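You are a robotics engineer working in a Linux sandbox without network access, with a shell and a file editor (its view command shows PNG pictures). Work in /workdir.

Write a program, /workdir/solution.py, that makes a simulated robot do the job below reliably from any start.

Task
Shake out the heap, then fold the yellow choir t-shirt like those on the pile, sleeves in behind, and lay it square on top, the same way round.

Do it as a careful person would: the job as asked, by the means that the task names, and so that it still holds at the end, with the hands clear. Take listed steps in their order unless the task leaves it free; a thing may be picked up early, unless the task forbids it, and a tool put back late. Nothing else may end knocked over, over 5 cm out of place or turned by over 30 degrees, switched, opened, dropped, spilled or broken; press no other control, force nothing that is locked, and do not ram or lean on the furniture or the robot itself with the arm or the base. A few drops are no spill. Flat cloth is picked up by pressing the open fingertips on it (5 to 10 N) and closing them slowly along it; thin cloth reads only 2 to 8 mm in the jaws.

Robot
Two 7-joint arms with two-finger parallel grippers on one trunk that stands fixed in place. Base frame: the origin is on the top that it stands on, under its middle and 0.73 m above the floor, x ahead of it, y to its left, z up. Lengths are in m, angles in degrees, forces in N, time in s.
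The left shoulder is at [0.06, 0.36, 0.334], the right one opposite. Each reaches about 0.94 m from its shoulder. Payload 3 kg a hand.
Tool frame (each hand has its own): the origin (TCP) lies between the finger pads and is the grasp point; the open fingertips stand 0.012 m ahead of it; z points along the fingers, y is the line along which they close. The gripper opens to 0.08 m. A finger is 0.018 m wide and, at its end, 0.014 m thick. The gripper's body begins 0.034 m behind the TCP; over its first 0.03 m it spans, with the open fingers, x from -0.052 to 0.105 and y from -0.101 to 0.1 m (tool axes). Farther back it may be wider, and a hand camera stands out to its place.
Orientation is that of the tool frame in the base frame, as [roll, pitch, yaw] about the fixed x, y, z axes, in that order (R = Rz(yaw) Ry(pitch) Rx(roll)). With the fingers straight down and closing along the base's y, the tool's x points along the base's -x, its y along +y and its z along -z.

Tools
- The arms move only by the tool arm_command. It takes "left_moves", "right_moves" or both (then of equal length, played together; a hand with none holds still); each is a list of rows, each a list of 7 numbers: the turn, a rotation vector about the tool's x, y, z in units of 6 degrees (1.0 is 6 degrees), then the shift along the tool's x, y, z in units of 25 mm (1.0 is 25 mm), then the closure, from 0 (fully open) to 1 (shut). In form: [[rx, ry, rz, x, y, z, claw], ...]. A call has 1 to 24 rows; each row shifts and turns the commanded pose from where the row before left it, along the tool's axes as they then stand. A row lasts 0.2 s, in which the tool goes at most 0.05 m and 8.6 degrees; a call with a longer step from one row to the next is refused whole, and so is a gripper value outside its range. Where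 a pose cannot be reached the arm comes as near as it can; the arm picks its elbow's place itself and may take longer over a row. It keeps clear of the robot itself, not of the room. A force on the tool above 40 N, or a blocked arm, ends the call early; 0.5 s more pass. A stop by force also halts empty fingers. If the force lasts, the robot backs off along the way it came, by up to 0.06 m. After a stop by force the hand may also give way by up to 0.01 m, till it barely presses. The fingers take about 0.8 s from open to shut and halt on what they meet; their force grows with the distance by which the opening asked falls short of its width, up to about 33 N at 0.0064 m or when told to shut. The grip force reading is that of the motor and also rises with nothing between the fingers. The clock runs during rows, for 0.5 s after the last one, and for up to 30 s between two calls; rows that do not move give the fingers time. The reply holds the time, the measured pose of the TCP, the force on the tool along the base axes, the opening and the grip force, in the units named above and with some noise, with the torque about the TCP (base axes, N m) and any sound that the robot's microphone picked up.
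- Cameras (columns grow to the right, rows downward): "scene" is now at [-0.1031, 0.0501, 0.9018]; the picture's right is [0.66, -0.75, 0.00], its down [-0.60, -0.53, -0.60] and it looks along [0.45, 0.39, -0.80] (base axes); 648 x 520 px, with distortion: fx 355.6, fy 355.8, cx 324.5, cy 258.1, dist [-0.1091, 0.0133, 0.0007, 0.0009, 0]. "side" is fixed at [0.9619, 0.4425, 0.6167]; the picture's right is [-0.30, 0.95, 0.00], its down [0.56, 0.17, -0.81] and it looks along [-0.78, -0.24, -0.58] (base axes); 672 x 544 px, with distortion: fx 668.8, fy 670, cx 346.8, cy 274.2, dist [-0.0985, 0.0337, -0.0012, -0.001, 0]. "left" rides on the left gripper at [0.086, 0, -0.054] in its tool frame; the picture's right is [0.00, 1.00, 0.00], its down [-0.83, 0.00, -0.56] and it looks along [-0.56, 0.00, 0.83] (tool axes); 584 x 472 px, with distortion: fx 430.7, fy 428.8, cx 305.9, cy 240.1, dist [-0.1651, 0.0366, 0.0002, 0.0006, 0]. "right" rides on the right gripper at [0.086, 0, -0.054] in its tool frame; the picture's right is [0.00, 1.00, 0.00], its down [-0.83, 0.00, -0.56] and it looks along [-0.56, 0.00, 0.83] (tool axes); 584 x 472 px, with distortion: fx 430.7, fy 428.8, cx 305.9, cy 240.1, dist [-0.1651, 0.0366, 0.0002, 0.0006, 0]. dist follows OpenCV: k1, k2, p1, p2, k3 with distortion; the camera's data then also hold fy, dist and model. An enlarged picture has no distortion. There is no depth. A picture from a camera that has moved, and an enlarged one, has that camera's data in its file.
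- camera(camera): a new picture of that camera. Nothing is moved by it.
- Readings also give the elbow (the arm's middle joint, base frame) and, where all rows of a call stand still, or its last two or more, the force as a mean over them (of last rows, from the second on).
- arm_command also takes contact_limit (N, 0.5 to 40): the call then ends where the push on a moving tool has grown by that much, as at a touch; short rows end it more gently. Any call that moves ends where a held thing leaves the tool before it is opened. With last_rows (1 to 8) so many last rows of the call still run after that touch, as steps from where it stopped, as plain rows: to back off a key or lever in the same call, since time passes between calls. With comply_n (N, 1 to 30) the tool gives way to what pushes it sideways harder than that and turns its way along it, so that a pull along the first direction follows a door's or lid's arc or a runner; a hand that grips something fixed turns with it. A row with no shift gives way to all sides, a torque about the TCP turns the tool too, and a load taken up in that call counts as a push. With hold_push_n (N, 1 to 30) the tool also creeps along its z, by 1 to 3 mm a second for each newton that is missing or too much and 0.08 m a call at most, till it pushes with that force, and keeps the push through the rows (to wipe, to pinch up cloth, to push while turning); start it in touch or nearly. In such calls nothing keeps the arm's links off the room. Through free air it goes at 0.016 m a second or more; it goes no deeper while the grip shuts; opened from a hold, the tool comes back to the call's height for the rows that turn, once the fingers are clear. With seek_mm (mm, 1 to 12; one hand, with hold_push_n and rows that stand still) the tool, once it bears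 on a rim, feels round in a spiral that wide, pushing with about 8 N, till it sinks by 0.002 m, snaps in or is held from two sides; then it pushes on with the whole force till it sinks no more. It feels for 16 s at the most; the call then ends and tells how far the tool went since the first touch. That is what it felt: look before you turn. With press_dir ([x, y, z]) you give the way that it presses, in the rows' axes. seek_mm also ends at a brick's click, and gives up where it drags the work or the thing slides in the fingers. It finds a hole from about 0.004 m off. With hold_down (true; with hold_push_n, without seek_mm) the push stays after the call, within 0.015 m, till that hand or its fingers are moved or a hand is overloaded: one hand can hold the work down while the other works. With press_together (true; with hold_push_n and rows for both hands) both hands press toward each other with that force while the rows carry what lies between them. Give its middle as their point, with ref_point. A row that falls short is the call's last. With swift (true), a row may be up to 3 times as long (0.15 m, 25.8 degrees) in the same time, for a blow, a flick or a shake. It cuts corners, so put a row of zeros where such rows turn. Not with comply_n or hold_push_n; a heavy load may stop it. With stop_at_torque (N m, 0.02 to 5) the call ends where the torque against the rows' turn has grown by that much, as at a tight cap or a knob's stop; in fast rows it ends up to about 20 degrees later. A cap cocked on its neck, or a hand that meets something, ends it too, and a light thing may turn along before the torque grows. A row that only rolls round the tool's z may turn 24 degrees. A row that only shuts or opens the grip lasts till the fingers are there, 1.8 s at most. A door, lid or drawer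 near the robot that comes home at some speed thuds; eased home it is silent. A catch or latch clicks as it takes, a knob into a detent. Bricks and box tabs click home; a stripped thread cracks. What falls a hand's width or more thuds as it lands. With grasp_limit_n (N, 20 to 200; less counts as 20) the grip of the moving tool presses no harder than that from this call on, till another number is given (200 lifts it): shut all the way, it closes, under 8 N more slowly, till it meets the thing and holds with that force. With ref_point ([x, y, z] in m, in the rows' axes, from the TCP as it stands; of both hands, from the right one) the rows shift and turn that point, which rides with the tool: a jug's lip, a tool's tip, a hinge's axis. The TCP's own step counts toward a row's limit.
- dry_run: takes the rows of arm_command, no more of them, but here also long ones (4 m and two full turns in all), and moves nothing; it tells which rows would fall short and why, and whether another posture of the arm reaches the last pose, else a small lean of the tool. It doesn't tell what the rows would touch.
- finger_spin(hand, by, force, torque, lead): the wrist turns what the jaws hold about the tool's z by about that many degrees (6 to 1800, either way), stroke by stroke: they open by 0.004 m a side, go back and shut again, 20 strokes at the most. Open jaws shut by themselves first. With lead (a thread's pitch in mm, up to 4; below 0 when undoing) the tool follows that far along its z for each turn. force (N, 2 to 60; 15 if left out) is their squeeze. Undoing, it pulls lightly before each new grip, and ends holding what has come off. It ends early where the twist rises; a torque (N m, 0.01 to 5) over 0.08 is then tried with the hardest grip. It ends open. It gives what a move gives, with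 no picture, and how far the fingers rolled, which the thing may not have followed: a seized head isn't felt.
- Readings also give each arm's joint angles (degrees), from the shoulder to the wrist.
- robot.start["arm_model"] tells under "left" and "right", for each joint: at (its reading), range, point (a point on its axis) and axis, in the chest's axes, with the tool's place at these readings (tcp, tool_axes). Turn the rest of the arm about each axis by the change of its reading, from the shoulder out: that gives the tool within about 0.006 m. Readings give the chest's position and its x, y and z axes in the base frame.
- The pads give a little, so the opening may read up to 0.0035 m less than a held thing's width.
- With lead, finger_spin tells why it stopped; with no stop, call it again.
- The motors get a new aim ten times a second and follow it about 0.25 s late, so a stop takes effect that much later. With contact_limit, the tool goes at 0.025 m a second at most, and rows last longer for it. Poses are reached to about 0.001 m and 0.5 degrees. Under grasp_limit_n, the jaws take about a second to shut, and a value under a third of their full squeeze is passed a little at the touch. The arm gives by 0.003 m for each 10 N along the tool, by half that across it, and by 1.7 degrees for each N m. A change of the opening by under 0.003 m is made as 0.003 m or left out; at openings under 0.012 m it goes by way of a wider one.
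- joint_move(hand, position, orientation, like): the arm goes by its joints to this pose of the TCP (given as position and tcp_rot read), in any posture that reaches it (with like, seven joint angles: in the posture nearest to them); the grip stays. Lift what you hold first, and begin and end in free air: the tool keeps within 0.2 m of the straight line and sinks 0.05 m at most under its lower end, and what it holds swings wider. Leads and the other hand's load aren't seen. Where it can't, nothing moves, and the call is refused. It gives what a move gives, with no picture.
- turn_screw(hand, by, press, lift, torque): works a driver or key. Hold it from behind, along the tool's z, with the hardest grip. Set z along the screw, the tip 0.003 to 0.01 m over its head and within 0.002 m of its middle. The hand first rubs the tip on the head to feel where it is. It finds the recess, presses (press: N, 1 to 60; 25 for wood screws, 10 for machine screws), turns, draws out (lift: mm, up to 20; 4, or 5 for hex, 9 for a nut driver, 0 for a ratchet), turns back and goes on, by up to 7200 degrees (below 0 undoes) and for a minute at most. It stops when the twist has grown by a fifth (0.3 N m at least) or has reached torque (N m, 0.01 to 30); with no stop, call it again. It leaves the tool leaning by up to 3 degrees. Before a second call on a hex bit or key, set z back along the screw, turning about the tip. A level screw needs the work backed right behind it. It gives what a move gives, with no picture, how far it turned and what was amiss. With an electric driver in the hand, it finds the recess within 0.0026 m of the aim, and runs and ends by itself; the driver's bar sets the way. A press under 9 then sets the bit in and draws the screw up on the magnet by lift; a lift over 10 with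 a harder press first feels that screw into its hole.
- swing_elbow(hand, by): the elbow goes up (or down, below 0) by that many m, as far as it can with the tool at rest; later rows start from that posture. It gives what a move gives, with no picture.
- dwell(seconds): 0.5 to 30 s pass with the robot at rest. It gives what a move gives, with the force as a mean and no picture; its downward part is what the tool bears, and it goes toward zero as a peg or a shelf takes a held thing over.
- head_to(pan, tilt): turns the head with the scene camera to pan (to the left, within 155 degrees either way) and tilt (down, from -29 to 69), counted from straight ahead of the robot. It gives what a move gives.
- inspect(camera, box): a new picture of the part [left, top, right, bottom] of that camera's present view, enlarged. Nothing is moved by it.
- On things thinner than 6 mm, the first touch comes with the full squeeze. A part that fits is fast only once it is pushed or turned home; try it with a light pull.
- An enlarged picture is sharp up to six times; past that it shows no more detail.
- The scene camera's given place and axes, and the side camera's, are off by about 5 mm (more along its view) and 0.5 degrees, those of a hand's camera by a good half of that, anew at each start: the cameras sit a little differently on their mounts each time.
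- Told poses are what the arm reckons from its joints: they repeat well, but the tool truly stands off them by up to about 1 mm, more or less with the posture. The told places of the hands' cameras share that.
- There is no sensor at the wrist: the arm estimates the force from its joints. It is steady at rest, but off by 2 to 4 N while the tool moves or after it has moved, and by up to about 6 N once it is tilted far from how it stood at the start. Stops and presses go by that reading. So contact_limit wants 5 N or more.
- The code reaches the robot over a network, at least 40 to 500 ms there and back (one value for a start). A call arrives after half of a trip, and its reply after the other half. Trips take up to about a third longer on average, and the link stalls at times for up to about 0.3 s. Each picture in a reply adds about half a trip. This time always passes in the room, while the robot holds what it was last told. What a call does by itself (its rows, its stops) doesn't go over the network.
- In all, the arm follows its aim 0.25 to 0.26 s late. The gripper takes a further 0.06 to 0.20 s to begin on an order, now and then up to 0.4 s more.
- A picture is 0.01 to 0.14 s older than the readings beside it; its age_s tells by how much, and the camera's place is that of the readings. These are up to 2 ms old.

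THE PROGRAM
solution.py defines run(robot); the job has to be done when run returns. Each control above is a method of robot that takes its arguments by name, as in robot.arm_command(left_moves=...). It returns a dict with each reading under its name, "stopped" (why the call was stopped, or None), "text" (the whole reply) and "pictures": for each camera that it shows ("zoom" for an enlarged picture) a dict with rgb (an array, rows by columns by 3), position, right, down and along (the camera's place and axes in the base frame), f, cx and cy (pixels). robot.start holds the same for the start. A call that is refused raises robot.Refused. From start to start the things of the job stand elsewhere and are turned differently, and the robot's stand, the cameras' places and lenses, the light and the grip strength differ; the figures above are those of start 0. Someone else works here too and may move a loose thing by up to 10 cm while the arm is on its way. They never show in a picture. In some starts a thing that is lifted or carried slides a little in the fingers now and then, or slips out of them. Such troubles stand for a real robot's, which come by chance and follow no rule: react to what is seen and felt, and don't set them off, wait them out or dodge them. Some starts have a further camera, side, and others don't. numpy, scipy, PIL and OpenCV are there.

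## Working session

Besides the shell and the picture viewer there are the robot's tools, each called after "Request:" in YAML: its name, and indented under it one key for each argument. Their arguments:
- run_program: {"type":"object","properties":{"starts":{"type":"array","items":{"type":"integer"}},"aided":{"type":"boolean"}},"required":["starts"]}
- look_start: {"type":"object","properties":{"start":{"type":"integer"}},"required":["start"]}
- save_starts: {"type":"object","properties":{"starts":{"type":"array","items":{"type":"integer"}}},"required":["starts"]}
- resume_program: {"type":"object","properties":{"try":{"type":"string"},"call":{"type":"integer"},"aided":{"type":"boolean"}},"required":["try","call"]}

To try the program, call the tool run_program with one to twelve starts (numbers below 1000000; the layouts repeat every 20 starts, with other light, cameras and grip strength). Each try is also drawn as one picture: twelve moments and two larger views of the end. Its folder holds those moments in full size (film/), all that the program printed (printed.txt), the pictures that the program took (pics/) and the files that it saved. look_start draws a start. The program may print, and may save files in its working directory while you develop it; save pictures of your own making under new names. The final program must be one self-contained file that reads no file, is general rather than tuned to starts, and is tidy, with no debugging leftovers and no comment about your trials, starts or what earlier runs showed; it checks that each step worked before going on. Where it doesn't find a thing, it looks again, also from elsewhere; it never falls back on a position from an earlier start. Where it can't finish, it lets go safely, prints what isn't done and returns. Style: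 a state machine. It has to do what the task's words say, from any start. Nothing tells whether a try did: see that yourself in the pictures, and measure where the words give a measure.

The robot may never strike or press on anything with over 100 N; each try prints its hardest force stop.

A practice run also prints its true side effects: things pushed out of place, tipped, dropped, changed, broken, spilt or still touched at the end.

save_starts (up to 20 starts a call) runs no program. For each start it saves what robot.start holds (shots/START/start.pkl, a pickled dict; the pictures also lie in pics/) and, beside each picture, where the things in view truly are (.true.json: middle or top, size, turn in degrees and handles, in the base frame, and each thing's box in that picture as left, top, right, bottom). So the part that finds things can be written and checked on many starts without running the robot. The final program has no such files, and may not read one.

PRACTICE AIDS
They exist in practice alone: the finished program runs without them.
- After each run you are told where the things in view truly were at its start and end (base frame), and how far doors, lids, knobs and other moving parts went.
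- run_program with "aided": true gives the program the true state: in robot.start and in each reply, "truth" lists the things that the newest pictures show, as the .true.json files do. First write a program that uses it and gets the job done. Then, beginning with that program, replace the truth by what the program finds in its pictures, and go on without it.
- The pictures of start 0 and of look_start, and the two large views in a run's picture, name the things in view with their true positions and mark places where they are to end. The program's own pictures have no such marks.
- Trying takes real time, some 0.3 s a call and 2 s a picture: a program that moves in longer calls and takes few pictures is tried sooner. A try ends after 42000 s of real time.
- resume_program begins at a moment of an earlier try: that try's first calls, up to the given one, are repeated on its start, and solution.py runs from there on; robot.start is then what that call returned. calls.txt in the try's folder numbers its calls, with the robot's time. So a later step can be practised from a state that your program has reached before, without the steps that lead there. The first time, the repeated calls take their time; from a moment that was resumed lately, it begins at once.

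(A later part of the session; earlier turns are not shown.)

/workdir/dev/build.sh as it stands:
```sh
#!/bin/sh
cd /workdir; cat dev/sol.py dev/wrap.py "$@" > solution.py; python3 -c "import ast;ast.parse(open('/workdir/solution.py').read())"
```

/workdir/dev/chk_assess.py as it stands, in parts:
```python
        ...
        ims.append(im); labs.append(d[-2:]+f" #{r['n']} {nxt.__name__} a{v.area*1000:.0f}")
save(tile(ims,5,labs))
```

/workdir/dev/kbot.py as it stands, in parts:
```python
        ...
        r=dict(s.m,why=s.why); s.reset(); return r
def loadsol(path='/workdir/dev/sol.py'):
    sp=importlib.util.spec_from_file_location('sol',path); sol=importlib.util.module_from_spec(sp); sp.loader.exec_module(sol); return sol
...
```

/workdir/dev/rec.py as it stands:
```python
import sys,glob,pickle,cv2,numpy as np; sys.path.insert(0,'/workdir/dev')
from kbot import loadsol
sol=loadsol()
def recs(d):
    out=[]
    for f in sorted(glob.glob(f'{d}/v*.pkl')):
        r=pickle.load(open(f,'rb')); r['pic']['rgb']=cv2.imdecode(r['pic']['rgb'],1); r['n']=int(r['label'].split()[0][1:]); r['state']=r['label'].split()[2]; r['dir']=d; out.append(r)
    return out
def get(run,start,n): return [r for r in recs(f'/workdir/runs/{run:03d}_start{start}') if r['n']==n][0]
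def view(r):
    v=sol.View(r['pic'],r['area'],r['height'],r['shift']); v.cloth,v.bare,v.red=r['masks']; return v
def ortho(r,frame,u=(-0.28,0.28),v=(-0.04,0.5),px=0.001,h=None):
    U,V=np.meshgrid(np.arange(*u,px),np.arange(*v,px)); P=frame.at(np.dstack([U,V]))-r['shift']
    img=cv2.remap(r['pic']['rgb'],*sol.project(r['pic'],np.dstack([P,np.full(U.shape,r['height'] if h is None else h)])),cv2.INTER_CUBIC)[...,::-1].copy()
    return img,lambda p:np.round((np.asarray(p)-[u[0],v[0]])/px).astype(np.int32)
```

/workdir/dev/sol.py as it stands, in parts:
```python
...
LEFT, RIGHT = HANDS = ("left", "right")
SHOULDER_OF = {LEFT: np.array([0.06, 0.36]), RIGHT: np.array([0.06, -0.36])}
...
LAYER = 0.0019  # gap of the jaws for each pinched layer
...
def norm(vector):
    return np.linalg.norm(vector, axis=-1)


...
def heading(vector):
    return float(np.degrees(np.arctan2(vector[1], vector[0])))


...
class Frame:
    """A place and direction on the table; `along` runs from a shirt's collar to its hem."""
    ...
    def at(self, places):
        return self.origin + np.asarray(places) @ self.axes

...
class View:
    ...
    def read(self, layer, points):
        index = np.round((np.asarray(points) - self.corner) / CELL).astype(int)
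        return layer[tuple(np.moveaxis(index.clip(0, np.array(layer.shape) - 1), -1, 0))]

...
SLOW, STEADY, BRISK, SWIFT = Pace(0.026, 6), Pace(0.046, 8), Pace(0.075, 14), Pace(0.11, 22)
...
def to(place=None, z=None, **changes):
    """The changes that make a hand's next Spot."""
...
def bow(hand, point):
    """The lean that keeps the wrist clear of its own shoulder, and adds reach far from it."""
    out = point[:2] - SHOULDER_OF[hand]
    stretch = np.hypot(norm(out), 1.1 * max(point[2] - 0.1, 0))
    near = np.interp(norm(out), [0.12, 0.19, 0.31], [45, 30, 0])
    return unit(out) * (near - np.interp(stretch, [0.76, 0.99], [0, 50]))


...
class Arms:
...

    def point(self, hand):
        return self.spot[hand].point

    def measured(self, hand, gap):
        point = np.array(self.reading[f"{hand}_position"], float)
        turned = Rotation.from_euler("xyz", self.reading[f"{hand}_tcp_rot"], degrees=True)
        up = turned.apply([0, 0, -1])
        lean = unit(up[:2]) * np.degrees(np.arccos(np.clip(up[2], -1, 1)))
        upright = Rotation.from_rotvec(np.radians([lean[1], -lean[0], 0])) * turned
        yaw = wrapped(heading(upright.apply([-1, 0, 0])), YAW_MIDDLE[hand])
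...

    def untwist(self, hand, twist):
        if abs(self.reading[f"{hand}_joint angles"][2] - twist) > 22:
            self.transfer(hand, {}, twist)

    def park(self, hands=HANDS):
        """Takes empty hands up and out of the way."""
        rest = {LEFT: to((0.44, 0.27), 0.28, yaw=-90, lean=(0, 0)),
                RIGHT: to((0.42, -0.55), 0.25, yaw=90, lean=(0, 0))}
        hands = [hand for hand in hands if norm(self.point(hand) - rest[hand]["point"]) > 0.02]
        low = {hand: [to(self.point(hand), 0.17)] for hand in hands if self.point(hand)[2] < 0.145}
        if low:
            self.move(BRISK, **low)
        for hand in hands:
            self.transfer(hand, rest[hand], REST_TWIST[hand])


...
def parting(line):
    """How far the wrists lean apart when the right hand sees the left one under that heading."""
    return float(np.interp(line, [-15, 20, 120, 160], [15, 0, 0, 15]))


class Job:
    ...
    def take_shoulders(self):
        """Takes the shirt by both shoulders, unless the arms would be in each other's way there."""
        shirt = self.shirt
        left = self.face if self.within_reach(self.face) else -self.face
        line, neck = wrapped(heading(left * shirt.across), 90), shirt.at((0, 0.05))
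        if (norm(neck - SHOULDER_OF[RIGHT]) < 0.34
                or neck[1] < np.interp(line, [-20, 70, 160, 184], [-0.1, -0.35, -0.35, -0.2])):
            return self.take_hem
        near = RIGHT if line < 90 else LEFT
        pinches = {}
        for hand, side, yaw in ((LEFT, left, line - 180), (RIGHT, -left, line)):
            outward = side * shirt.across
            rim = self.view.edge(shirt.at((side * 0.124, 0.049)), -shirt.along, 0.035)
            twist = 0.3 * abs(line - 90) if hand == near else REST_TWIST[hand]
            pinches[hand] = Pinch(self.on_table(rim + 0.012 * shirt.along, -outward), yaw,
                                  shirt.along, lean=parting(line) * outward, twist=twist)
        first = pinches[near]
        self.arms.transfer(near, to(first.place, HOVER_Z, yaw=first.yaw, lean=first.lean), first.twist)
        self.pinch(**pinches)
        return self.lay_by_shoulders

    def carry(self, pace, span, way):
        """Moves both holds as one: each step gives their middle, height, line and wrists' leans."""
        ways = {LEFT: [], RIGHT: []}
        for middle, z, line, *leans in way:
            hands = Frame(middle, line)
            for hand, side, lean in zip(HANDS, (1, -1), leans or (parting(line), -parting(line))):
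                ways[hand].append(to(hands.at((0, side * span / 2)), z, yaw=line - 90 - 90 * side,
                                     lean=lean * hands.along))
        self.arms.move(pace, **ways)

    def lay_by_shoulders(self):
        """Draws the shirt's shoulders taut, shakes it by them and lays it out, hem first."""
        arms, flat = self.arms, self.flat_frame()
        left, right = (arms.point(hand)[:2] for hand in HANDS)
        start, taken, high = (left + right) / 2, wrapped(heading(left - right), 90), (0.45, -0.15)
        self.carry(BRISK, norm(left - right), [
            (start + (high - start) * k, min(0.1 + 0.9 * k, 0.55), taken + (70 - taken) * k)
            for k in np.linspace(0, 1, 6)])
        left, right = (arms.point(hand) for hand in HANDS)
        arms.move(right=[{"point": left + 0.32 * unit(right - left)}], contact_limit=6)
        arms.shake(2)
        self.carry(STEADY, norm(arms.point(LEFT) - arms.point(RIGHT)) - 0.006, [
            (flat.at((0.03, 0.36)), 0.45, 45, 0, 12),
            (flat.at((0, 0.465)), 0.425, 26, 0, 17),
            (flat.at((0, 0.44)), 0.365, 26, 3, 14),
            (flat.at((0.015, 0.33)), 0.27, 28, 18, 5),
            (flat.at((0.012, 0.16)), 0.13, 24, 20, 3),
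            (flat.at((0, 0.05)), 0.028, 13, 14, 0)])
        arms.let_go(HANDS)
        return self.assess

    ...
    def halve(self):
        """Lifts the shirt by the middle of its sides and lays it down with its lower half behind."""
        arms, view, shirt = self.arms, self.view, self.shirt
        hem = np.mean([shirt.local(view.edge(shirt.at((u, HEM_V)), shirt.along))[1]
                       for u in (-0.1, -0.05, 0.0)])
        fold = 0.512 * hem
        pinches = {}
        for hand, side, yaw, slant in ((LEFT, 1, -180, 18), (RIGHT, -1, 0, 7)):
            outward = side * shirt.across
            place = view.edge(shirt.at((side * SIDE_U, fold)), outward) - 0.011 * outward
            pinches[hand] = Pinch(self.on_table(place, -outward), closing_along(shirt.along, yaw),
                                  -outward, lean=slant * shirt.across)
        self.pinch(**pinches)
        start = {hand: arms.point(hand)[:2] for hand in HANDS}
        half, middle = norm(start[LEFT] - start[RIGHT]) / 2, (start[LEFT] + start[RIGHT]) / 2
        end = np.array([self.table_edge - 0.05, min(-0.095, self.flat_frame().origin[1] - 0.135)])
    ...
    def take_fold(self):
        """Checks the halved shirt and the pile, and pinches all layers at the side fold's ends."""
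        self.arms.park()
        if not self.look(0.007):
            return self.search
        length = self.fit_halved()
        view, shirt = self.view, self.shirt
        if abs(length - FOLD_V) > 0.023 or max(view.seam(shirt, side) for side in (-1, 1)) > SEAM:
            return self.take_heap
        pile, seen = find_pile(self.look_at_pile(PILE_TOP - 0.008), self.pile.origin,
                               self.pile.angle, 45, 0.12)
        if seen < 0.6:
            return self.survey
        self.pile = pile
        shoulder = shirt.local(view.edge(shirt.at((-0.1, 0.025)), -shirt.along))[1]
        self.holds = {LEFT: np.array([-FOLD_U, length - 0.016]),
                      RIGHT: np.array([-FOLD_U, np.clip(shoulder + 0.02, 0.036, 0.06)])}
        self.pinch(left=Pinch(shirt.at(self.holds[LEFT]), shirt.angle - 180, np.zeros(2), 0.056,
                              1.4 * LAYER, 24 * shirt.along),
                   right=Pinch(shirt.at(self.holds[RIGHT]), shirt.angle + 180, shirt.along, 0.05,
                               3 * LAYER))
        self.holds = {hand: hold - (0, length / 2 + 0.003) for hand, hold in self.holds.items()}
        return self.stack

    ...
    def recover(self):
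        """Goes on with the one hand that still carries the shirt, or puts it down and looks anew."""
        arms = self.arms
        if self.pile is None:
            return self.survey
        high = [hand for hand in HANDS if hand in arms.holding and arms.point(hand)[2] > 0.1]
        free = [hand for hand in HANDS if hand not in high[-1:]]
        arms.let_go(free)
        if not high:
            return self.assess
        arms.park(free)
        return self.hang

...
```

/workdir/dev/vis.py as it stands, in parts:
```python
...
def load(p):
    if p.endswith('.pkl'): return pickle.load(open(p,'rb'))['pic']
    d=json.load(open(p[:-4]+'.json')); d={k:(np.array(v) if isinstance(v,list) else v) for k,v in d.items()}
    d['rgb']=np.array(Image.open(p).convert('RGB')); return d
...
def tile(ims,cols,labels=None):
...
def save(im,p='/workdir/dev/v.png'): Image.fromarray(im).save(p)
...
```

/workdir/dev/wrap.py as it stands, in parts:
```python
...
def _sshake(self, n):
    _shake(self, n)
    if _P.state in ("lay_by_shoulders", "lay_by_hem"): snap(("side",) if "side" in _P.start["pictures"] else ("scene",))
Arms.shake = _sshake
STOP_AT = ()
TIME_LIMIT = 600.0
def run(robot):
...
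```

```bash
cd /workdir; python - <<'E'
s=open('dev/sol.py').read()
def rep(a,b,n=1):
    global s
    assert s.count(a)==n,(a,s.count(a)); s=s.replace(a,b)
rep('[0.12, 0.19, 0.31], [45, 30, 0]','[0.12, 0.19, 0.335], [47, 33, 0]')
rep('(RIGHT, -1, 0, 7))','(RIGHT, -1, 0, 4))')
rep('left + 0.32 * unit','left + 0.31 * unit')
rep('''        self.carry(STEADY, norm(arms.point(LEFT) - arms.point(RIGHT)) - 0.006, [
''','''        span = norm(arms.point(LEFT) - arms.point(RIGHT)) - 0.006
        flat = Frame(flat.at((0.4 * (span - 0.25), 0)), flat.angle)
        self.carry(STEADY, span, [
''')
open('dev/sol.py','w').write(s)
E
time python dev/keval.py "range(20)" A,B,S,H,F,P 2>&1 | grep -v "^.. P[H]" | cut -c1-190
```

```text
20 At        meet   99@5 (6,5) own  155@10 wall  133@18 shelf  215@15 err    0@6  rate   14@10 l3  -13@10 r3  -16@8  q4  154@0  jm 40
20 Al        meet   55@5 (5,6) own   90@7  wall   48@5  shelf  148@14 err    2@5  rate   30@10 l3   17@6  r3  -25@5  q4  168@5  jm 0
20 Ap        meet  101@5 (5,6) own  107@5  wall  133@18 shelf  189@5  err    0@10 rate   27@4  l3   15@13 r3   24@0  q4  168@5  jm 40
20 A2t       meet   95@13(6,5) own  168@10 wall  133@18 shelf  212@15 err    0@10 rate   11@10 l3   11@8  r3  -17@10 q4  154@0  jm 40
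20 A2l       meet   48@16(5,6) own   90@5  wall   48@5  shelf  151@12 err    2@5  rate   25@10 l3  -23@7  r3  -25@5  q4  168@5  jm 0
20 A2p       meet   95@5 (5,6) own  107@5  wall  133@18 shelf  189@5  err    0@5  rate   28@16 l3   -9@10 r3   25@0  q4  168@5  jm 40
20 Aupt      meet   93@5 (6,5) own  145@10 wall  133@18 shelf  211@15 err    0@7  rate   15@10 l3  -10@10 r3  -17@8  q4  154@0  jm 40
20 Aupl      meet   49@16(5,6) own   90@5  wall   48@5  shelf  151@12 err    2@5  rate   33@8  l3  -22@7  r3  -24@5  q4  168@5  jm 0
20 Aupp      meet   96@5 (5,6) own  107@5  wall  133@18 shelf  189@5  err    0@10 rate   28@16 l3   -8@10 r3   25@0  q4  168@5  jm 40
20 Aflatt    meet   35@5 (5,6) own   73@7  wall  148@0  shelf  209@12 err    0@18 rate   33@16 l3  -11@11 r3   26@4  q4  170@5  jm 20
20 Aflatl    meet    5@5 (5,6) own   74@16 wall   37@5  shelf   98@16 err    2@5  rate   42@16 l3   10@5  r3  -36@5  q4  170@5  jm 0
20 Aflatp    meet   99@5 (5,6) own  122@5  wall  133@18 shelf  177@5  err    0@5  rate   18@5  l3    9@5  r3   -6@16 q4  168@5  jm 40
20 Aflipt    meet   19@5 (5,6) own   93@16 wall  148@0  shelf  209@12 err    0@4  rate   22@16 l3  -11@11 r3   22@4  q4  169@5  jm 20
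20 Aflipl    meet   10@5 (5,6) own   77@5  wall   38@5  shelf  109@5  err    2@5  rate   30@12 l3   11@7  r3  -35@5  q4  169@5  jm 0
20 Aflipp    meet  100@5 (5,6) own  120@16 wall  133@18 shelf  178@5  err    0@5  rate   18@5  l3   10@7  r3    8@0  q4  168@5  jm 40
20 ACt       meet   80@13(5,5) own  147@0  wall  148@0  shelf  209@12 err    0@0  rate   20@13 l3   -6@10 r3    5@1  q4  162@15 jm 20
20 ACl       meet   55@5 (5,6) own   69@16 wall   57@6  shelf  245@12 err    2@5  rate   44@12 l3   19@7  r3   66@0  q4  168@5  jm 0
20 ACp       meet  102@5 (5,6) own   93@5  wall   92@5  shelf  209@12 err    0@9  rate   75@16 l3   19@7  r3   64@0  q4  168@5  jm 40
20 Afart     meet   67@5 (6,5) own  187@0  wall  133@18 shelf  216@15 err    0@7  rate   10@19 l3   10@6  r3  -17@8  q4  153@0  jm 40
20 Afarl     meet   57@5 (5,6) own   88@5  wall   46@5  shelf  143@14 err    2@5  rate   23@5  l3   24@13 r3  -26@5  q4  168@5  jm 0
20 Afarp     meet  103@5 (5,6) own  109@5  wall  133@18 shelf  187@5  err    0@10 rate   24@4  l3   25@7  r3   22@0  q4  168@5  jm 40
20 Aneart    meet  -15@13(5,6) own  104@8  wall  148@0  shelf  209@12 err    0@0  rate   14@18 l3   -9@11 r3   15@16 q4  171@12 jm 20
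20 Anearl    meet  -16@5 (5,6) own   68@5  wall   35@5  shelf   73@5  err    2@5  rate   23@5  l3   13@7  r3  -42@5  q4  170@12 jm 0
20 Anearp    meet  100@5 (5,6) own  117@5  wall  133@18 shelf  172@5  err    0@5  rate   23@5  l3   12@7  r3  -21@5  q4  168@5  jm 40
20 Bspreada  meet  184@13(6,1) own  114@0  wall  133@18 shelf  247@15 err    0@12 rate   11@11 l3    5@6  r3   11@0  q4  168@0  jm 20
20 Bspreadb  meet  142@10(6,1) own  118@0  wall  126@19 shelf  240@15 err    0@12 rate   11@0  l3    6@6  r3    5@5  q4  169@0  jm 20
20 Sinward   meet  149@5 (6,1) own   88@1  wall   81@6  shelf  207@5  err    0@16 rate   12@5  l3   11@5  r3  -19@5  q4  169@0  jm 0
20 Spark1    meet  127@5 (8,1) own   88@0  wall  112@0  shelf  209@12 err    0@5  rate   18@5  l3   11@5  r3  -16@5  q4  171@0  jm 40
20 Sfirst    meet   76@5 (8,1) own   68@12 wall   16@5  shelf  196@5  err    0@13 rate   14@5  l3   28@18 r3  -22@5  q4  167@0  jm 0
20 Spark1b   meet  161@5 (6,5) own  193@0  wall  133@18 shelf  209@12 err    0@15 rate   12@0  l3   18@18 r3  -22@5  q4  145@0  jm 40
20 Ssideb    meet  159@5 (6,5) own  193@0  wall  148@0  shelf  209@12 err    0@11 rate   14@16 l3    6@5  r3    0@18 q4  150@7  jm 20
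20 Soutb     meet    7@5 (8,1) own  118@1  wall   30@1  shelf  216@14 err    0@16 rate   13@15 l3   26@1  r3  -13@5  q4  163@0  jm 0
20 Spark1c   meet  152@5 (6,5) own  193@0  wall  133@18 shelf  209@12 err    0@11 rate   11@11 l3   12@1  r3   -3@5  q4  136@0  jm 40
20 Sside     meet  173@5 (6,5) own  193@0  wall  148@0  shelf  209@12 err    0@9  rate   15@7  l3   -7@5  r3    0@18 q4  147@5  jm 20
20 Soutward  meet    8@5 (8,1) own   86@14 wall   25@1  shelf  212@14 err    0@5  rate   15@0  l3   23@8  r3  -20@5  q4  168@5  jm 0
20 Spark2    meet  159@5 (6,5) own  193@0  wall  133@18 shelf  209@12 err    0@5  rate   11@5  l3    8@1  r3   -9@5  q4  140@5  jm 40
20 Sside2    meet  166@5 (6,5) own  193@0  wall  148@0  shelf  209@12 err    0@9  rate   17@5  l3    6@5  r3    0@4  q4  150@11 jm 20
20 Sout2     meet    8@5 (8,1) own   73@14 wall   22@1  shelf  205@14 err    0@13 rate   15@0  l3   27@1  r3  -25@5  q4  169@0  jm 0
20 Spark3    meet  162@5 (6,5) own  193@0  wall  133@18 shelf  209@12 err    0@16 rate   12@9  l3   13@1  r3  -14@5  q4  144@9  jm 40
20 Hsl       meet   14@5 (5,6) own   79@5  wall   75@5  shelf  124@6  err    0@18 rate   27@10 l3  -11@11 r3  -34@6  q4  168@5  jm 20
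 3 HslinX    meet    1@5 (5,6) own   60@5  wall   73@5  shelf  126@13 err    0@13 rate   28@13 l3  -11@7  r3  -31@13 q4  169@5  jm 3
17 Hslin     meet    2@16(5,6) own   67@16 wall   87@16 shelf  117@6  err    0@18 rate   29@10 l3  -11@11 r3  -39@6  q4  169@16 jm 17
20 Hsllow    meet   15@5 (5,6) own   80@5  wall   62@5  shelf  138@6  err    0@1  rate   27@5  l3  -11@11 r3   26@15 q4  168@5  jm 16
19 Hslt      meet    1@13(5,6) own   62@7  wall   90@7  shelf  103@6  err    0@1  rate   30@6  l3  -11@11 r3  -47@6  q4  169@12 jm 19
 1 HsltX     meet   -1@5 (5,6) own   59@5  wall   82@5  shelf  106@5  err    0@5  rate   29@5  l3  -10@5  r3  -41@5  q4  169@5  jm 1
20 Hslt2     meet   28@5 (5,6) own   87@5  wall   62@5  shelf  140@6  err    0@18 rate   30@10 l3  -11@11 r3   26@0  q4  168@5  jm 17
20 Hflat     meet    1@5 (5,6) own   62@5  wall   87@5  shelf   95@6  err    0@18 rate   35@6  l3  -11@11 r3  -51@6  q4  170@12 jm 20
20 Hflat3    meet    9@5 (5,6) own   77@13 wall   82@5  shelf  111@6  err    0@5  rate   29@10 l3  -11@11 r3  -43@6  q4  169@12 jm 20
20 Hflatin   meet   -2@5 (5,6) own   55@5  wall   87@5  shelf   93@6  err    0@18 rate   36@16 l3  -11@11 r3  -52@6  q4  170@12 jm 20
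20 Hflatlow  meet    1@13(5,6) own   63@16 wall   73@5  shelf  107@6  err    0@7  rate   38@5  l3  -10@11 r3  -43@6  q4  169@12 jm 20
20 Fhalve    meet   14@5 (5,6) own   79@5  wall   75@5  shelf  124@6  err    0@18 rate   27@10 l3  -11@11 r3  -34@6  q4  168@5  jm 20
20 Ffold     meet   -9@5 (5,6) own  117@5  wall  100@0  shelf  190@5  err    0@0  rate   27@5  l3   25@6  r3  -39@6  q4  169@5  jm 66
20 Fstack    meet   -3@5 (5,6) own  115@5  wall   62@5  shelf  122@18 err    0@18 rate   24@18 l3   27@5  r3   55@13 q4  171@5  jm 0
20 Fpat      meet   39@13(8,9) own  117@10 wall  133@18 shelf  209@12 err    0@11 rate   15@10 l3  -21@6  r3    0@0  q4  168@10 jm 40
20 Fpark3    meet  302@5 (5,1) own  117@10 wall  133@18 shelf  929@3  err    0@0  rate    0@0  l3    0@0  r3    0@0  q4    0@0  jm 40
real	1m31.971s
user	2m47.743s
sys	0m0.241s
```

```bash
cd /workdir; python - <<'E'
s=open('dev/sol.py').read()
def rep(a,b,n=1):
    global s
    assert s.count(a)==n,(a,s.count(a)); s=s.replace(a,b)
rep('''    """How far the wrists lean apart when the right hand sees the left one under that heading."""
    return float(np.interp(line, [-15, 20, 120, 160], [15, 0, 0, 15]))''',
'''    """How far each wrist leans along the line from the right hand to the left one, to keep apart."""
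    return (np.interp(line, [-15, 50, 120, 160], [20, 0, 0, 15]),
            np.interp(line, [-15, 15, 120, 160], [-12, 0, 0, -15]))''')
rep("leans or (parting(line), -parting(line))","leans or parting(line)")
rep('''        for hand, side, yaw in ((LEFT, left, line - 180), (RIGHT, -left, line)):
            outward = side * shirt.across
''','''        for hand, side, yaw, lean in zip(HANDS, (left, -left), (line - 180, line), parting(line)):
            outward = side * shirt.across
''')
rep("lean=parting(line) * outward","lean=abs(lean) * outward")
rep('''                               3 * LAYER))''','''                               3 * LAYER, -4 * shirt.along))''')
rep("1.4 * LAYER, 24 * shirt.along","1.4 * LAYER, 25 * shirt.along")
open('dev/sol.py','w').write(s)
E
time python dev/keval.py "range(20)" A,F 2>&1 | grep -v "^.. P[H]" | cut -c1-190
```

```text
20 At        meet   99@5 (6,5) own  155@10 wall  133@18 shelf  215@15 err    0@6  rate   14@10 l3  -13@10 r3  -16@8  q4  154@0  jm 40
20 Al        meet   55@5 (5,6) own   90@7  wall   48@5  shelf  148@14 err    2@5  rate   30@10 l3   17@6  r3  -25@5  q4  168@5  jm 0
20 Ap        meet  101@5 (5,6) own  107@5  wall  133@18 shelf  189@5  err    0@10 rate   27@4  l3   15@13 r3   24@0  q4  168@5  jm 40
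20 A2t       meet   95@13(6,5) own  168@10 wall  133@18 shelf  212@15 err    0@10 rate   11@10 l3   11@8  r3  -17@10 q4  154@0  jm 40
20 A2l       meet   48@16(5,6) own   90@5  wall   48@5  shelf  151@12 err    2@5  rate   25@10 l3  -23@7  r3  -25@5  q4  168@5  jm 0
20 A2p       meet   95@5 (5,6) own  107@5  wall  133@18 shelf  189@5  err    0@5  rate   28@16 l3   -9@10 r3   25@0  q4  168@5  jm 40
20 Aupt      meet   93@5 (6,5) own  145@10 wall  133@18 shelf  211@15 err    0@7  rate   15@10 l3  -10@10 r3  -17@8  q4  154@0  jm 40
20 Aupl      meet   49@16(5,6) own   90@5  wall   48@5  shelf  151@12 err    2@5  rate   33@8  l3  -22@7  r3  -24@5  q4  168@5  jm 0
20 Aupp      meet   96@5 (5,6) own  107@5  wall  133@18 shelf  189@5  err    0@10 rate   28@16 l3   -8@10 r3   25@0  q4  168@5  jm 40
20 Aflatt    meet   51@5 (5,6) own   88@16 wall  148@0  shelf  209@12 err    0@7  rate   25@16 l3  -12@11 r3   25@4  q4  169@5  jm 20
20 Aflatl    meet   24@5 (5,6) own   76@5  wall   38@5  shelf  104@5  err    2@5  rate   34@16 l3   10@5  r3  -36@5  q4  169@5  jm 0
20 Aflatp    meet   99@5 (5,6) own  122@5  wall  133@18 shelf  177@5  err    0@5  rate   18@5  l3    9@5  r3   -5@5  q4  168@5  jm 40
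20 Aflipt    meet   36@5 (5,6) own  103@16 wall  148@0  shelf  209@12 err    0@16 rate   17@18 l3  -12@11 r3   21@4  q4  169@5  jm 20
20 Aflipl    meet   25@5 (5,6) own   77@5  wall   38@5  shelf  107@5  err    2@5  rate   23@5  l3   10@7  r3  -35@5  q4  168@5  jm 0
20 Aflipp    meet   99@5 (5,6) own  118@16 wall  133@18 shelf  178@5  err    0@5  rate   18@5  l3    9@5  r3   10@0  q4  168@5  jm 40
20 ACt       meet   80@13(5,5) own  147@0  wall  148@0  shelf  209@12 err    0@0  rate   20@13 l3   -6@10 r3    5@1  q4  162@15 jm 20
20 ACl       meet   55@5 (5,6) own   69@16 wall   57@6  shelf  245@12 err    2@5  rate   44@12 l3   19@7  r3   66@0  q4  168@5  jm 0
20 ACp       meet  102@5 (5,6) own   93@5  wall   92@5  shelf  209@12 err    0@9  rate   75@16 l3   19@7  r3   64@0  q4  168@5  jm 40
20 Afart     meet   67@5 (6,5) own  187@0  wall  133@18 shelf  216@15 err    0@7  rate   10@19 l3   10@6  r3  -17@8  q4  153@0  jm 40
20 Afarl     meet   57@5 (5,6) own   88@5  wall   46@5  shelf  143@14 err    2@5  rate   23@5  l3   24@13 r3  -26@5  q4  168@5  jm 0
20 Afarp     meet  103@5 (5,6) own  109@5  wall  133@18 shelf  187@5  err    0@10 rate   24@4  l3   25@7  r3   22@0  q4  168@5  jm 40
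20 Aneart    meet   -4@16(5,6) own  104@8  wall  148@0  shelf  209@12 err    0@7  rate   17@18 l3  -10@11 r3   15@16 q4  171@12 jm 20
20 Anearl    meet   -8@16(5,6) own   68@5  wall   35@5  shelf   73@5  err    2@5  rate   23@5  l3   11@7  r3  -42@5  q4  170@12 jm 0
20 Anearp    meet   99@5 (5,6) own  117@5  wall  133@18 shelf  172@5  err    0@5  rate   23@5  l3    9@7  r3  -21@5  q4  168@5  jm 40
20 Fhalve    meet   14@5 (5,6) own   79@5  wall   75@5  shelf  124@6  err    0@18 rate   27@10 l3  -11@11 r3  -34@6  q4  168@5  jm 20
20 Ffold     meet    9@5 (5,6) own  102@5  wall   95@0  shelf  186@5  err    0@16 rate   28@5  l3   25@6  r3  -39@6  q4  172@5  jm 66
20 Fstack    meet   15@5 (5,6) own  102@5  wall   52@5  shelf  128@5  err    0@13 rate   26@18 l3   27@5  r3   60@13 q4  173@5  jm 0
20 Fpat      meet   39@13(8,9) own  117@10 wall  133@18 shelf  209@12 err    0@11 rate   15@10 l3  -21@6  r3    0@0  q4  168@10 jm 40
20 Fpark3    meet  302@5 (5,1) own  117@10 wall  133@18 shelf  929@3  err    0@0  rate    0@0  l3    0@0  r3    0@0  q4    0@0  jm 40
real	0m44.634s
user	1m18.382s
sys	0m0.207s
```

```bash
cd /workdir; python - <<'E'
s=open('dev/sol.py').read()
def rep(a,b,n=1):
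    global s
    assert s.count(a)==n,(a,s.count(a)); s=s.replace(a,b)
rep('norm(neck - SHOULDER_OF[RIGHT]) < 0.34','norm(neck - SHOULDER_OF[RIGHT]) < 0.38')
rep('''    def untwist(self, hand, twist):
        if abs(self.reading[f"{hand}_joint angles"][2] - twist) > 22:''','''    def untwist(self, hand, twist):
        if abs(self.twist(hand) - twist) > 22:''')
rep('''    def point(self, hand):
        return self.spot[hand].point
''','''    def point(self, hand):
        return self.spot[hand].point

    def twist(self, hand):
        return self.reading[f"{hand}_joint angles"][2]

    def elbow_out(self, hand):
        return abs(self.twist(hand)) > 60
''')
rep('''        low = {hand: [to(self.point(hand), 0.17)] for hand in hands if self.point(hand)[2] < 0.145}
''','''        low = {hand: [to(self.point(hand), 0.17)] for hand in hands
               if self.point(hand)[2] < (0.07 if self.elbow_out(hand) else 0.145)}
''')
rep('''        high = [hand for hand in HANDS if hand in arms.holding and arms.point(hand)[2] > 0.1]
''','''        high = [hand for hand in sorted(arms.holding)
                if arms.point(hand)[2] > 0.1 and not arms.elbow_out(hand)]
''')
open('dev/sol.py','w').write(s)
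k=open('dev/chk_assess.py').read()
k=k.replace("save(tile(ims,5,labs))","print(' | '.join(labs))\nsave(tile(ims,5,labs))")
open('dev/chk_assess.py','w').write(k)
E
python dev/chk_assess.py assess 019 020; head -c 1500 runs/020_start20/calls.txt; ls runs/020_start20/pics | head -8; ls runs/020_start20/pics | wc -l; cat runs/020_start20/printed.txt | head
```

```text
22 #51 take_hem a71 | 22 #98 take_shoulders a93 | 22 #114 take_side a120 | 22 #128 take_side a119 | 22 #142 take_side a127 | 22 #184 take_heap a0 | 25 #41 take_shoulders a106 | 25 #59 take_shoulders a120 | 25 #93 take_shoulders a113 | 25 #127 take_hem a67 | 25 #161 take_shoulders a92 | 25 #177 take_side a127 | 25 #191 take_side a125 | 25 #205 take_side a133 | 27 #51 take_hem a116 | 27 #85 take_hem a67 | 27 #141 take_hem a74 | 27 #175 take_heap a48 | 27 #220 take_shoulders a83 | 33 #119 take_side a127 | 33 #133 take_side a124 | 33 #145 take_side a120 | 38 #41 take_shoulders a102 | 38 #58 halve a136 | 39 #41 take_shoulders a93 | 39 #58 halve a128 | 39 #113 take_shoulders a93 | 39 #129 take_side a130 | 39 #143 take_side a118 | 39 #157 take_side a127 | 39 #208 take_shoulders a94 | 39 #226 halve a127 | 20 #41 take_shoulders a94 | 20 #58 halve a138 | 24 #54 take_hem a69 | 24 #79 take_hem a62 | 24 #117 take_hem a64 | 24 #142 take_hem a56 | 24 #167 take_shoulders a96 | 24 #185 take_side a118 | 24 #210 take_hem a84 | 24 #247 take_shoulders a80 | 24 #267 take_hem a78 | 24 #292 take_shoulders a113 | 24 #329 take_hem a64 | 29 #41 take_shoulders a98 | 29 #59 halve a138 | 30 #41 take_hem a78 | 30 #76 halve a124 | 30 #153 take_shoulders a90 | 30 #169 take_side a129 | 30 #183 take_side a110 | 30 #197 halve a134 | 32 #41 take_shoulders a105 | 32 #66 take_hem a63 | 32 #91 take_shoulders a95 | 32 #108 halve a132 | 36 #41 take_shoulders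 a79 | 36 #57 take_hem a99 | 36 #94 take_hem a64 | 36 #119 take_shoulders a103 | 36 #134 take_shoulders a111 | 36 #150 take_hem a117 | 36 #184 halve a121 | 36 #198 take_hem a123 | 36 #212 take_hem a115 | 36 #214 take_hem a115 | 36 #216 take_hem a115 | 36 #218 take_hem a115 | 36 #220 take_hem a115 | 36 #248 take_shoulders a93 | 36 #265 halve a132 | 36 #296 take_hem a92 | 36 #321 take_shoulders a93 | 36 #338 take_side a124
1 4.6 s joint_move
2 6.2 s head_to
3 8.2 s arm_command
4 8.3 s camera
5 10.2 s arm_command
6 11.2 s arm_command
7 13.5 s arm_command
8 14.3 s arm_command
9 15.9 s arm_command
10 18.3 s arm_command
11 20.5 s arm_command
12 20.6 s camera
13 24.3 s arm_command
14 25.4 s arm_command
15 26.4 s arm_command
16 29.6 s joint_move
17 29.7 s inspect
18 32.0 s arm_command
19 32.1 s camera
20 33.6 s arm_command
21 36.1 s arm_command
22 38.5 s arm_command
23 40.7 s arm_command
24 40.9 s camera
25 45.1 s arm_command
26 45.2 s inspect
27 48.1 s arm_command
28 48.2 s camera
29 49.7 s arm_command
30 52.1 s arm_command
31 55.4 s arm_command
32 57.6 s arm_command
33 61.8 s arm_command
34 62.8 s arm_command
35 64.6 s arm_command
36 66.7 s joint_move
37 66.8 s inspect
38 68.2 s arm_command
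39 69.2 s arm_command
40 70.6 s joint_move
41 70.8 s inspect
42 74.8 s joint_move
43 76.4 s arm_command
44 77.5 s joint_move
45 77.7 s camera
46 77.9 s camera
47 79.4 s arm_command
48 81.8 s arm_command
49 85.4 s arm_command
50 87.6 s arm_command
51 87.8 s camera
52 93.5 s arm_command
53 94.4 s arm_command
54 95.4 s arm_command
55 96.6 s arm_command
56 99.0 s joint_move
57 103.3 s joint_move
58 103.5 s inspect
59 106.6 s arm_command
60 108.5 s joint_move
61 108.6 s camera
62 108.8 s camera
63 111.6 s arm_command
64 114.0 s arm_command
65 119.7 s arm_command
66 120.6 s arm_command
67 121.7 s arm_command
68 123.5 s arm_command
69 125.5 s joint_move
70 127.1 s joint_move
71 127.2 s inspect
72 129.2 s joint_move
73 000_left.json
000_left.png
000_right.json
000_right.png
000_scene.json
000_scene.png
000_side.json
000_side.png
52
Done: the shirt lies folded on the pile.
```

```bash
cd /workdir; sed -i 's/^TIME_LIMIT = 600.0/TIME_LIMIT = 900.0/; s/("lay_by_shoulders", "lay_by_hem")/("lay_by_shoulders",)/' dev/wrap.py; dev/build.sh; python -m pyflakes dev/sol.py 2>&1 | head; awk 'length>102' dev/sol.py; time timeout 550 python dev/mrun.py "[(0,0),(13,0)]" "dict(limit=220)" 2>&1 | cut -c1-400 | tail -20
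```

```text
python3.13: No module named pyflakes
        arms.move(SWIFT, **{hand: [to(p.place, max(arms.point(hand)[2], HOVER_Z) * 0.3 + 0.7 * HOVER_Z,
        self.arms.transfer(near, to(first.place, HOVER_Z, yaw=first.yaw, lean=first.lean), first.twist)
                self.arms.move(**{hand: [to((0.38, -0.15), 0.5, lean=(0, 0)), to((0.38, -0.15), 0.08)]})
   !! t=197.5 body hits right -0.018
   !! t=200.3 body hits right -0.001
   !! t=202.3 body hits right -0.018
   !! t=204.3 body hits right -0.018
   !! t=206.3 body hits right -0.016
   !! t=208.3 body hits right -0.018
take_shoulders: the fingers found no hold
   !! t=223.0 body hits right -0.0
   !! t=225.0 body hits right -0.02
   !! t=227.0 body hits right -0.001
   !! t=229.0 body hits right -0.019
   !! t=231.0 body hits right -0.02
   !! t=233.0 body hits right -0.0
   !! t=235.0 body hits right -0.02
   !! t=237.0 body hits right -0.02
take_shoulders: the fingers found no hold
Not done: the shirt does not lie folded on the pile.
   !! t=239.0 body hits right -0.0
   !! t=240.9 arms meet joint -0.013 (5, 7) [ 0.52 -0.03  0.01] [ 0.39 -0.08  0.19]

real	2m48.551s
user	5m10.253s
sys	0m0.753s
```

```bash
cd /workdir; cat dev/mrun.py; grep -n "body hits" -B8 dev/mock.py | head -40; ls -d /tmp/mock* mock* 2>/dev/null
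```

```text
import sys,time,os,shutil,io,contextlib,importlib.util,traceback; os.environ['OPENBLAS_NUM_THREADS']='1'; sys.path.insert(0,'/workdir/dev')
from free import *
import cv2; cv2.setNumThreads(1)
def go(spec):
    n,seed,kw=spec; d=f'/tmp/m/r{n}_{seed}'; shutil.rmtree(d,ignore_errors=True); os.makedirs(d); os.chdir(d)
    sp=importlib.util.spec_from_file_location('sol','/workdir/solution.py'); sol=importlib.util.module_from_spec(sp); sp.loader.exec_module(sol)
    kw=dict(kw); sol.TIME_LIMIT=kw.pop('limit',300); flat=kw.pop('flat',None); m=Mock(n,seed,heap=flat is None,**kw)
    if flat is not None:
        ymax=min(0.03,m.pc[1]-0.16); m.c.flat([0.30-0.21*ymax,ymax],-80,up=bool(flat)); m.idle(0.5); sol.DevJob.take_heap=lambda j,f=sol.DevJob.take_heap:f(j) if j.head else j.assess
    m.begin(); t=time.time(); out=io.StringIO()
    say=m.say
    def say2(*a):
        k=len(m.warn); say(*a)
        if len(m.warn)>k: sol.log('   !!',*a)
    m.say=say2; step=sol.DevJob.step
    def step2(job,state):
        try: pickle.dump((m,{k:v for k,v in job.__dict__.items() if k in('head','shift','table_edge','print_up','relays','holds')},job.pile and (job.pile.origin,job.pile.angle),job.shirt and (job.shirt.origin,job.shirt.angle)),open(f's_{state.__name__}.pkl','wb')) if 0 else 0
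        finally: return step(job,state)
    with contextlib.redirect_stdout(out):
        try: sol.run(m)
        except Exception: traceback.print_exc(file=out)
    m.mat=lambda u,v:Free.mat(m,u,v); sc=Free.score(m)
    for k,e in enumerate(([0,0,1.5],[0.7,-1,0.6])): cv2.imwrite(f'x{k} {sc if k==0 else ""}.png',m.view(v3(m.pc,0.05)+e,v3(m.pc,0.05),f=1300,w=310,h=310)[...,::-1])
    st=[l.split()[1] for l in open('log.txt') if l.startswith('==')]
    return f'--- {n},{seed} t={m.t:.0f} real={time.time()-t:.0f} {sc}\n'+' '.join(st)+'\n'+out.getvalue()[-1500:]
if __name__=='__main__':
    kw=eval(sys.argv[2]) if len(sys.argv)>2 else {}
    with Pool(2,maxtasksperchild=1) as p:
        for r in p.imap(go,[(n,s,kw) for n,s in eval(sys.argv[1])]): print(r,flush=True)
73-                if H['pressed']: l[:,2]-=np.maximum(H['tent']-abs(y)*H['tent']/(H['g']/2),0)*np.sqrt(1-q*q)*0.9
74-                c.W[H['k']]=0; c.D[H['k'],:3]=(p+l@R.T-c.X[H['k'],:3])/dt; active|=abs(c.D[H['k']]).max()>0.002
75-                e=np.isin(c.E,H['k']).sum(1)==1; st=np.linalg.norm(c.X[c.E[e,0]]-c.X[c.E[e,1]],axis=1)/c.EL[e]
76-                if f>0.95 and len(st) and np.sort(st)[-2:].mean()>1.5:
77-                    s.say('overstretch',h,round(st.max(),2)); c.W[H['k']]=1; H.update(k=H['k'][:0],thick=0.0)
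78-            cen=p+R@[0.0265,0,-0.064]
79-            if np.abs(c.X[:,:3]-cen).max(1).min()<0.11: OB.append(box(cen,[0.06,0.085,0.03],R,rad=0.025,mu=0.2,vel=vel)); active|=np.linalg.norm(vel)>0.002
80-            low=min((p+R@[x,y,-0.034])[2]-s.support(p+R@[x,y,-0.034]) for x in(-0.052,0.105) for y in(-0.1,0.1))
81:            if low<0: s.say('body hits',h,round(low,3))
```

```bash
cd /tmp/m; for d in r0_0 r13_0; do echo $d; grep "^==" $d/log.txt | awk '{printf "%s ",$2}'; echo; grep -c "!!" $d/log.txt; done; grep -m1 -B14 -A3 "body hits" r13_0/log.txt | cut -c1-250; grep -m1 -B14 -A3 "body hits" r0_0/log.txt | cut -c1-250
```

```text
r0_0
survey take_heap hang hang take_second_corner spread choose_holds assess take_shoulders lay_by_shoulders assess take_shoulders take_hem hang take_second_corner spread choose_holds assess take_hem hang take_second_corner spread choose_holds assess take_hem hang take_second_corner spread choose_holds assess 
2
r13_0
survey take_heap hang hang take_second_corner spread choose_holds assess take_hem hang take_second_corner spread choose_holds assess take_hem hang take_second_corner spread choose_holds lay_by_side assess take_shoulders lay_by_shoulders assess take_shoulders recover assess take_shoulders 
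18
  #113 t=184.5 r=126 a | l2 [0.51, -0.012, 0.028] F[0, 0, 0.0] g35.0 e0.29,0.23 q3=12 | r2 [0.214, -0.081, 0.028] F[0, 0, 0.0] g35.0 e0.14,-0.23 q3=2
== assess after #113 t=184.5 holding=[]
  #114 t=185.6 r=127 a | l2 [0.51, -0.012, 0.17] F[0, 0, 0.0] g35.0 e0.23,0.26 q3=14 | r2 [0.214, -0.081, 0.17] F[0, 0, 0.0] g35.0 e0.03,-0.38 q3=8
  #115 t=187.8 r=128 j | l0 [0.44, 0.27, 0.28] F[0, 0, 0.0] g35.0 e0.02,0.40 q3=-12
  #116 t=190.0 r=129 j | r0 [0.42, -0.55, 0.25] F[0, 0, 0.0] g35.0 e0.03,-0.39 q3=-22
    look True area 0.105 edge 0.544 shift [0.0, -0.006] truth [[0.2680000066757202, -0.2879999876022339, 0.019999999552965164], [0.46799999475479126, -0.3720000088214874, 0.0010000000474974513], [0.5740000009536743, -0.08500000089406967, -0.061000000
    yoke 0.733 [0.428, 0.077] -102.0 print_up True red 173 seams 26.289 2.729 right at [0.123, 0.615]
== take_shoulders after #117 t=190.2 holding=[]
  #118 t=192.4 r=130 j | r0 [0.294, 0.044, 0.11] F[0, 0, 0.0] g35.0 e0.15,-0.25 q3=18
    pinch left [0.526, -0.019] yaw -192.0
    pinch right [0.294, 0.044] yaw -12.0
  #119 t=194.3 r=131 a | l6 [0.526, -0.019, 0.11] F[0, 0, 0.0] g34.0 e0.26,0.21 q3=-1 | r6 [0.294, 0.044, 0.11] F[0, 0, 0.0] g34.0 e0.15,-0.25 q3=18
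    offset [0.002, 0.0] agree 0.996
    offset [0.002, 0.0] agree 0.984
   !! body hits right -0.002
  #122 t=196.4 r=132 a | l4 [0.526, -0.019, 0.019] F[0, 0, 0.0] g34.0 e0.28,0.19 q3=-1 | r4 [0.287, 0.025, 0.018] F[0, 0, 0.0] g34.0 e0.18,-0.19 q3=3
   !! body hits right -0.018
  #123 t=198.9 r=134 a | l9 [0.525, -0.019, 0.017] F[0, 0, 15.1] g1.9 e0.28,0.19 q3=-1 | r9 [0.288, 0.025, 0.016] F[0, 0, 12.5] g0.0 e0.18,-0.19 q3=2
  #38 t=61.4 r=48 a | r2 [0.34, -0.431, 0.07] F[0, 0, 0.0] g35.0 e0.14,-0.38 q3=-4
== assess after #38 t=61.4 holding=[]
  #39 t=62.5 r=48 a | r2 [0.34, -0.431, 0.17] F[0, 0, 0.0] g35.0 e0.01,-0.36 q3=-4
  #40 t=64.7 r=50 j | r0 [0.42, -0.55, 0.25] F[0, 0, 0.0] g35.0 e0.03,-0.39 q3=-22
    look True area 0.088 edge 0.544 shift [-0.005, -0.002] truth [[0.3310000002384186, -0.4429999887943268, 0.0010000000474974513], [0.39399999380111694, -0.23999999463558197, 0.004999999888241291], [0.1889999955892563, -0.057999998331069946, 0.00999
    yoke 0.8 [0.419, -0.063] -129.5 print_up False red 0 seams 12.444 2.555 right at [0.31, 0.375]
== take_shoulders after #41 t=65.0 holding=[]
  #42 t=67.2 r=51 j | l0 [0.288, -0.027, 0.11] F[0, 0, 0.0] g35.0 e0.13,0.26 q3=10
    pinch left [0.288, -0.027] yaw -39.5
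    pinch right [0.483, -0.181] yaw 140.5
  #43 t=68.9 r=52 a | l5 [0.288, -0.027, 0.11] F[0, 0, 0.0] g34.0 e0.13,0.26 q3=10 | r5 [0.483, -0.181, 0.11] F[0, 0, 0.0] g34.0 e0.19,-0.30 q3=-2
  #44 t=71.1 r=54 j | r0 [0.483, -0.181, 0.11] F[0, 0, 0.0] g34.0 e0.18,-0.29 q3=-18
    offset [0.004, 0.002] agree 0.988
    offset [-0.004, -0.002] agree 0.975
   !! body hits left -0.001
  #47 t=73.1 r=55 a | l4 [0.288, -0.027, 0.018] F[0, 0, 0.0] g34.0 e0.17,0.18 q3=-4 | r4 [0.483, -0.181, 0.018] F[0, 0, 0.0] g34.0 e0.24,-0.25 q3=-10
   !! body hits left -0.012
  #48 t=75.6 r=57 a | l9 [0.289, -0.027, 0.016] F[0, 0, 11.2] g1.9 e0.18,0.18 q3=-4 | r9 [0.482, -0.18, 0.016] F[0, 0, 11.2] g5.7 e0.24,-0.24 q3=-10
```

```bash
cd /workdir; cat > dev/stiff.py <<'E'
import pickle,glob,numpy as np,re
for d in sorted(glob.glob('/workdir/runs/0*')):
    try: C=pickle.load(open(d+'/calls.pkl','rb'))
    except Exception: continue
    prev=None
    for c in C:
        r=c[3]
        if 'left_position' not in r: continue
        L,R=np.array(r['left_position']),np.array(r['right_position']); u=(L-R)/np.linalg.norm(L-R)
        both=all(0.0008<r[h+'_finger_gap']<0.012 for h in('left','right')) and min(L[2],R[2])>0.2
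        T=(np.dot(r['right_contact_force'],u)-np.dot(r['left_contact_force'],u))/2
        if both and c[1]=='arm_command' and ('contact_limit' in c[2] or T>3): print(d[-11:],c[0],'span %.3f -> %.3f  T %.1f -> %.1f'%(prev[0],np.linalg.norm(L-R),prev[1],T),'cl' if 'contact_limit' in c[2] else '','STOP' if r['stopped'] else '')
        prev=(np.linalg.norm(L-R),T)
E
python dev/stiff.py | head -70
```

```text
018_start13 90 span 0.354 -> 0.378  T 0.6 -> 3.4 cl 
018_start13 91 span 0.378 -> 0.378  T 3.4 -> 3.3  
018_start13 124 span 0.339 -> 0.376  T 0.5 -> 2.5 cl 
018_start13 158 span 0.340 -> 0.378  T 1.3 -> 2.4 cl 
018_start18 43 span 0.336 -> 0.377  T 2.1 -> 6.4 cl 
018_start18 44 span 0.377 -> 0.378  T 6.4 -> 5.1  
018_start18 105 span 0.317 -> 0.366  T 1.3 -> 6.7 cl STOP
018_start18 106 span 0.366 -> 0.367  T 6.7 -> 6.1  
018_start18 139 span 0.340 -> 0.378  T 1.1 -> 3.9 cl 
018_start18 173 span 0.347 -> 0.378  T 1.2 -> 1.9 cl 
018_start18 207 span 0.320 -> 0.376  T 0.4 -> 4.5 cl 
018_start18 208 span 0.376 -> 0.376  T 4.5 -> 5.4  
018_start19 43 span 0.323 -> 0.376  T -0.1 -> 4.3 cl 
018_start19 44 span 0.376 -> 0.377  T 4.3 -> 4.7  
018_start19 77 span 0.334 -> 0.378  T 0.1 -> 3.3 cl 
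018_start19 78 span 0.378 -> 0.377  T 3.3 -> 3.2  
018_start19 164 span 0.348 -> 0.376  T 0.1 -> 0.6 cl 
018_start19 221 span 0.323 -> 0.371  T -0.6 -> 4.4 cl STOP
018_start19 222 span 0.371 -> 0.372  T 4.4 -> 4.4  
/018_start2 43 span 0.356 -> 0.377  T 0.3 -> 1.6 cl 
/018_start2 88 span 0.338 -> 0.377  T 0.6 -> 3.6 cl 
/018_start2 163 span 0.351 -> 0.380  T -0.6 -> -0.1 cl 
/018_start2 197 span 0.339 -> 0.378  T 0.5 -> 1.8 cl 
/018_start4 46 span 0.364 -> 0.380  T 0.6 -> 2.0 cl 
/018_start4 68 span 0.341 -> 0.349  T 2.6 -> 3.1  
/018_start4 69 span 0.349 -> 0.350  T 3.1 -> 3.1  
/018_start4 80 span 0.341 -> 0.382  T 1.4 -> 2.1 cl 
/018_start4 129 span 0.363 -> 0.378  T 1.0 -> 1.2 cl 
/018_start7 43 span 0.307 -> 0.379  T 0.2 -> 1.7 cl 
/018_start7 99 span 0.348 -> 0.378  T 1.7 -> 2.5 cl 
/018_start7 188 span 0.334 -> 0.369  T -0.5 -> 3.1 cl STOP
/018_start7 189 span 0.369 -> 0.369  T 3.1 -> 3.6  
019_start22 44 span 0.342 -> 0.374  T -1.1 -> -0.1 cl 
019_start25 86 span 0.304 -> 0.378  T -0.3 -> 3.6 cl 
019_start25 87 span 0.378 -> 0.378  T 3.6 -> 3.1  
019_start25 109 span 0.412 -> 0.413  T 2.1 -> 4.0  
019_start25 120 span 0.346 -> 0.377  T 0.3 -> 2.2 cl 
019_start25 154 span 0.353 -> 0.376  T 0.5 -> 1.9 cl 
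019_start27 44 span 0.341 -> 0.377  T -0.2 -> 1.3 cl 
019_start27 78 span 0.345 -> 0.376  T -0.1 -> 2.1 cl 
019_start27 134 span 0.345 -> 0.377  T -0.2 -> 2.1 cl 
019_start27 168 span 0.344 -> 0.378  T 0.0 -> 1.9 cl 
019_start33 112 span 0.348 -> 0.377  T -0.5 -> -0.4 cl 
020_start30 69 span 0.337 -> 0.376  T 1.8 -> 4.6 cl 
020_start30 70 span 0.376 -> 0.376  T 4.6 -> 3.5  
020_start36 177 span 0.305 -> 0.364  T 0.6 -> 3.2 cl STOP
020_start36 178 span 0.364 -> 0.364  T 3.2 -> 3.7  
```

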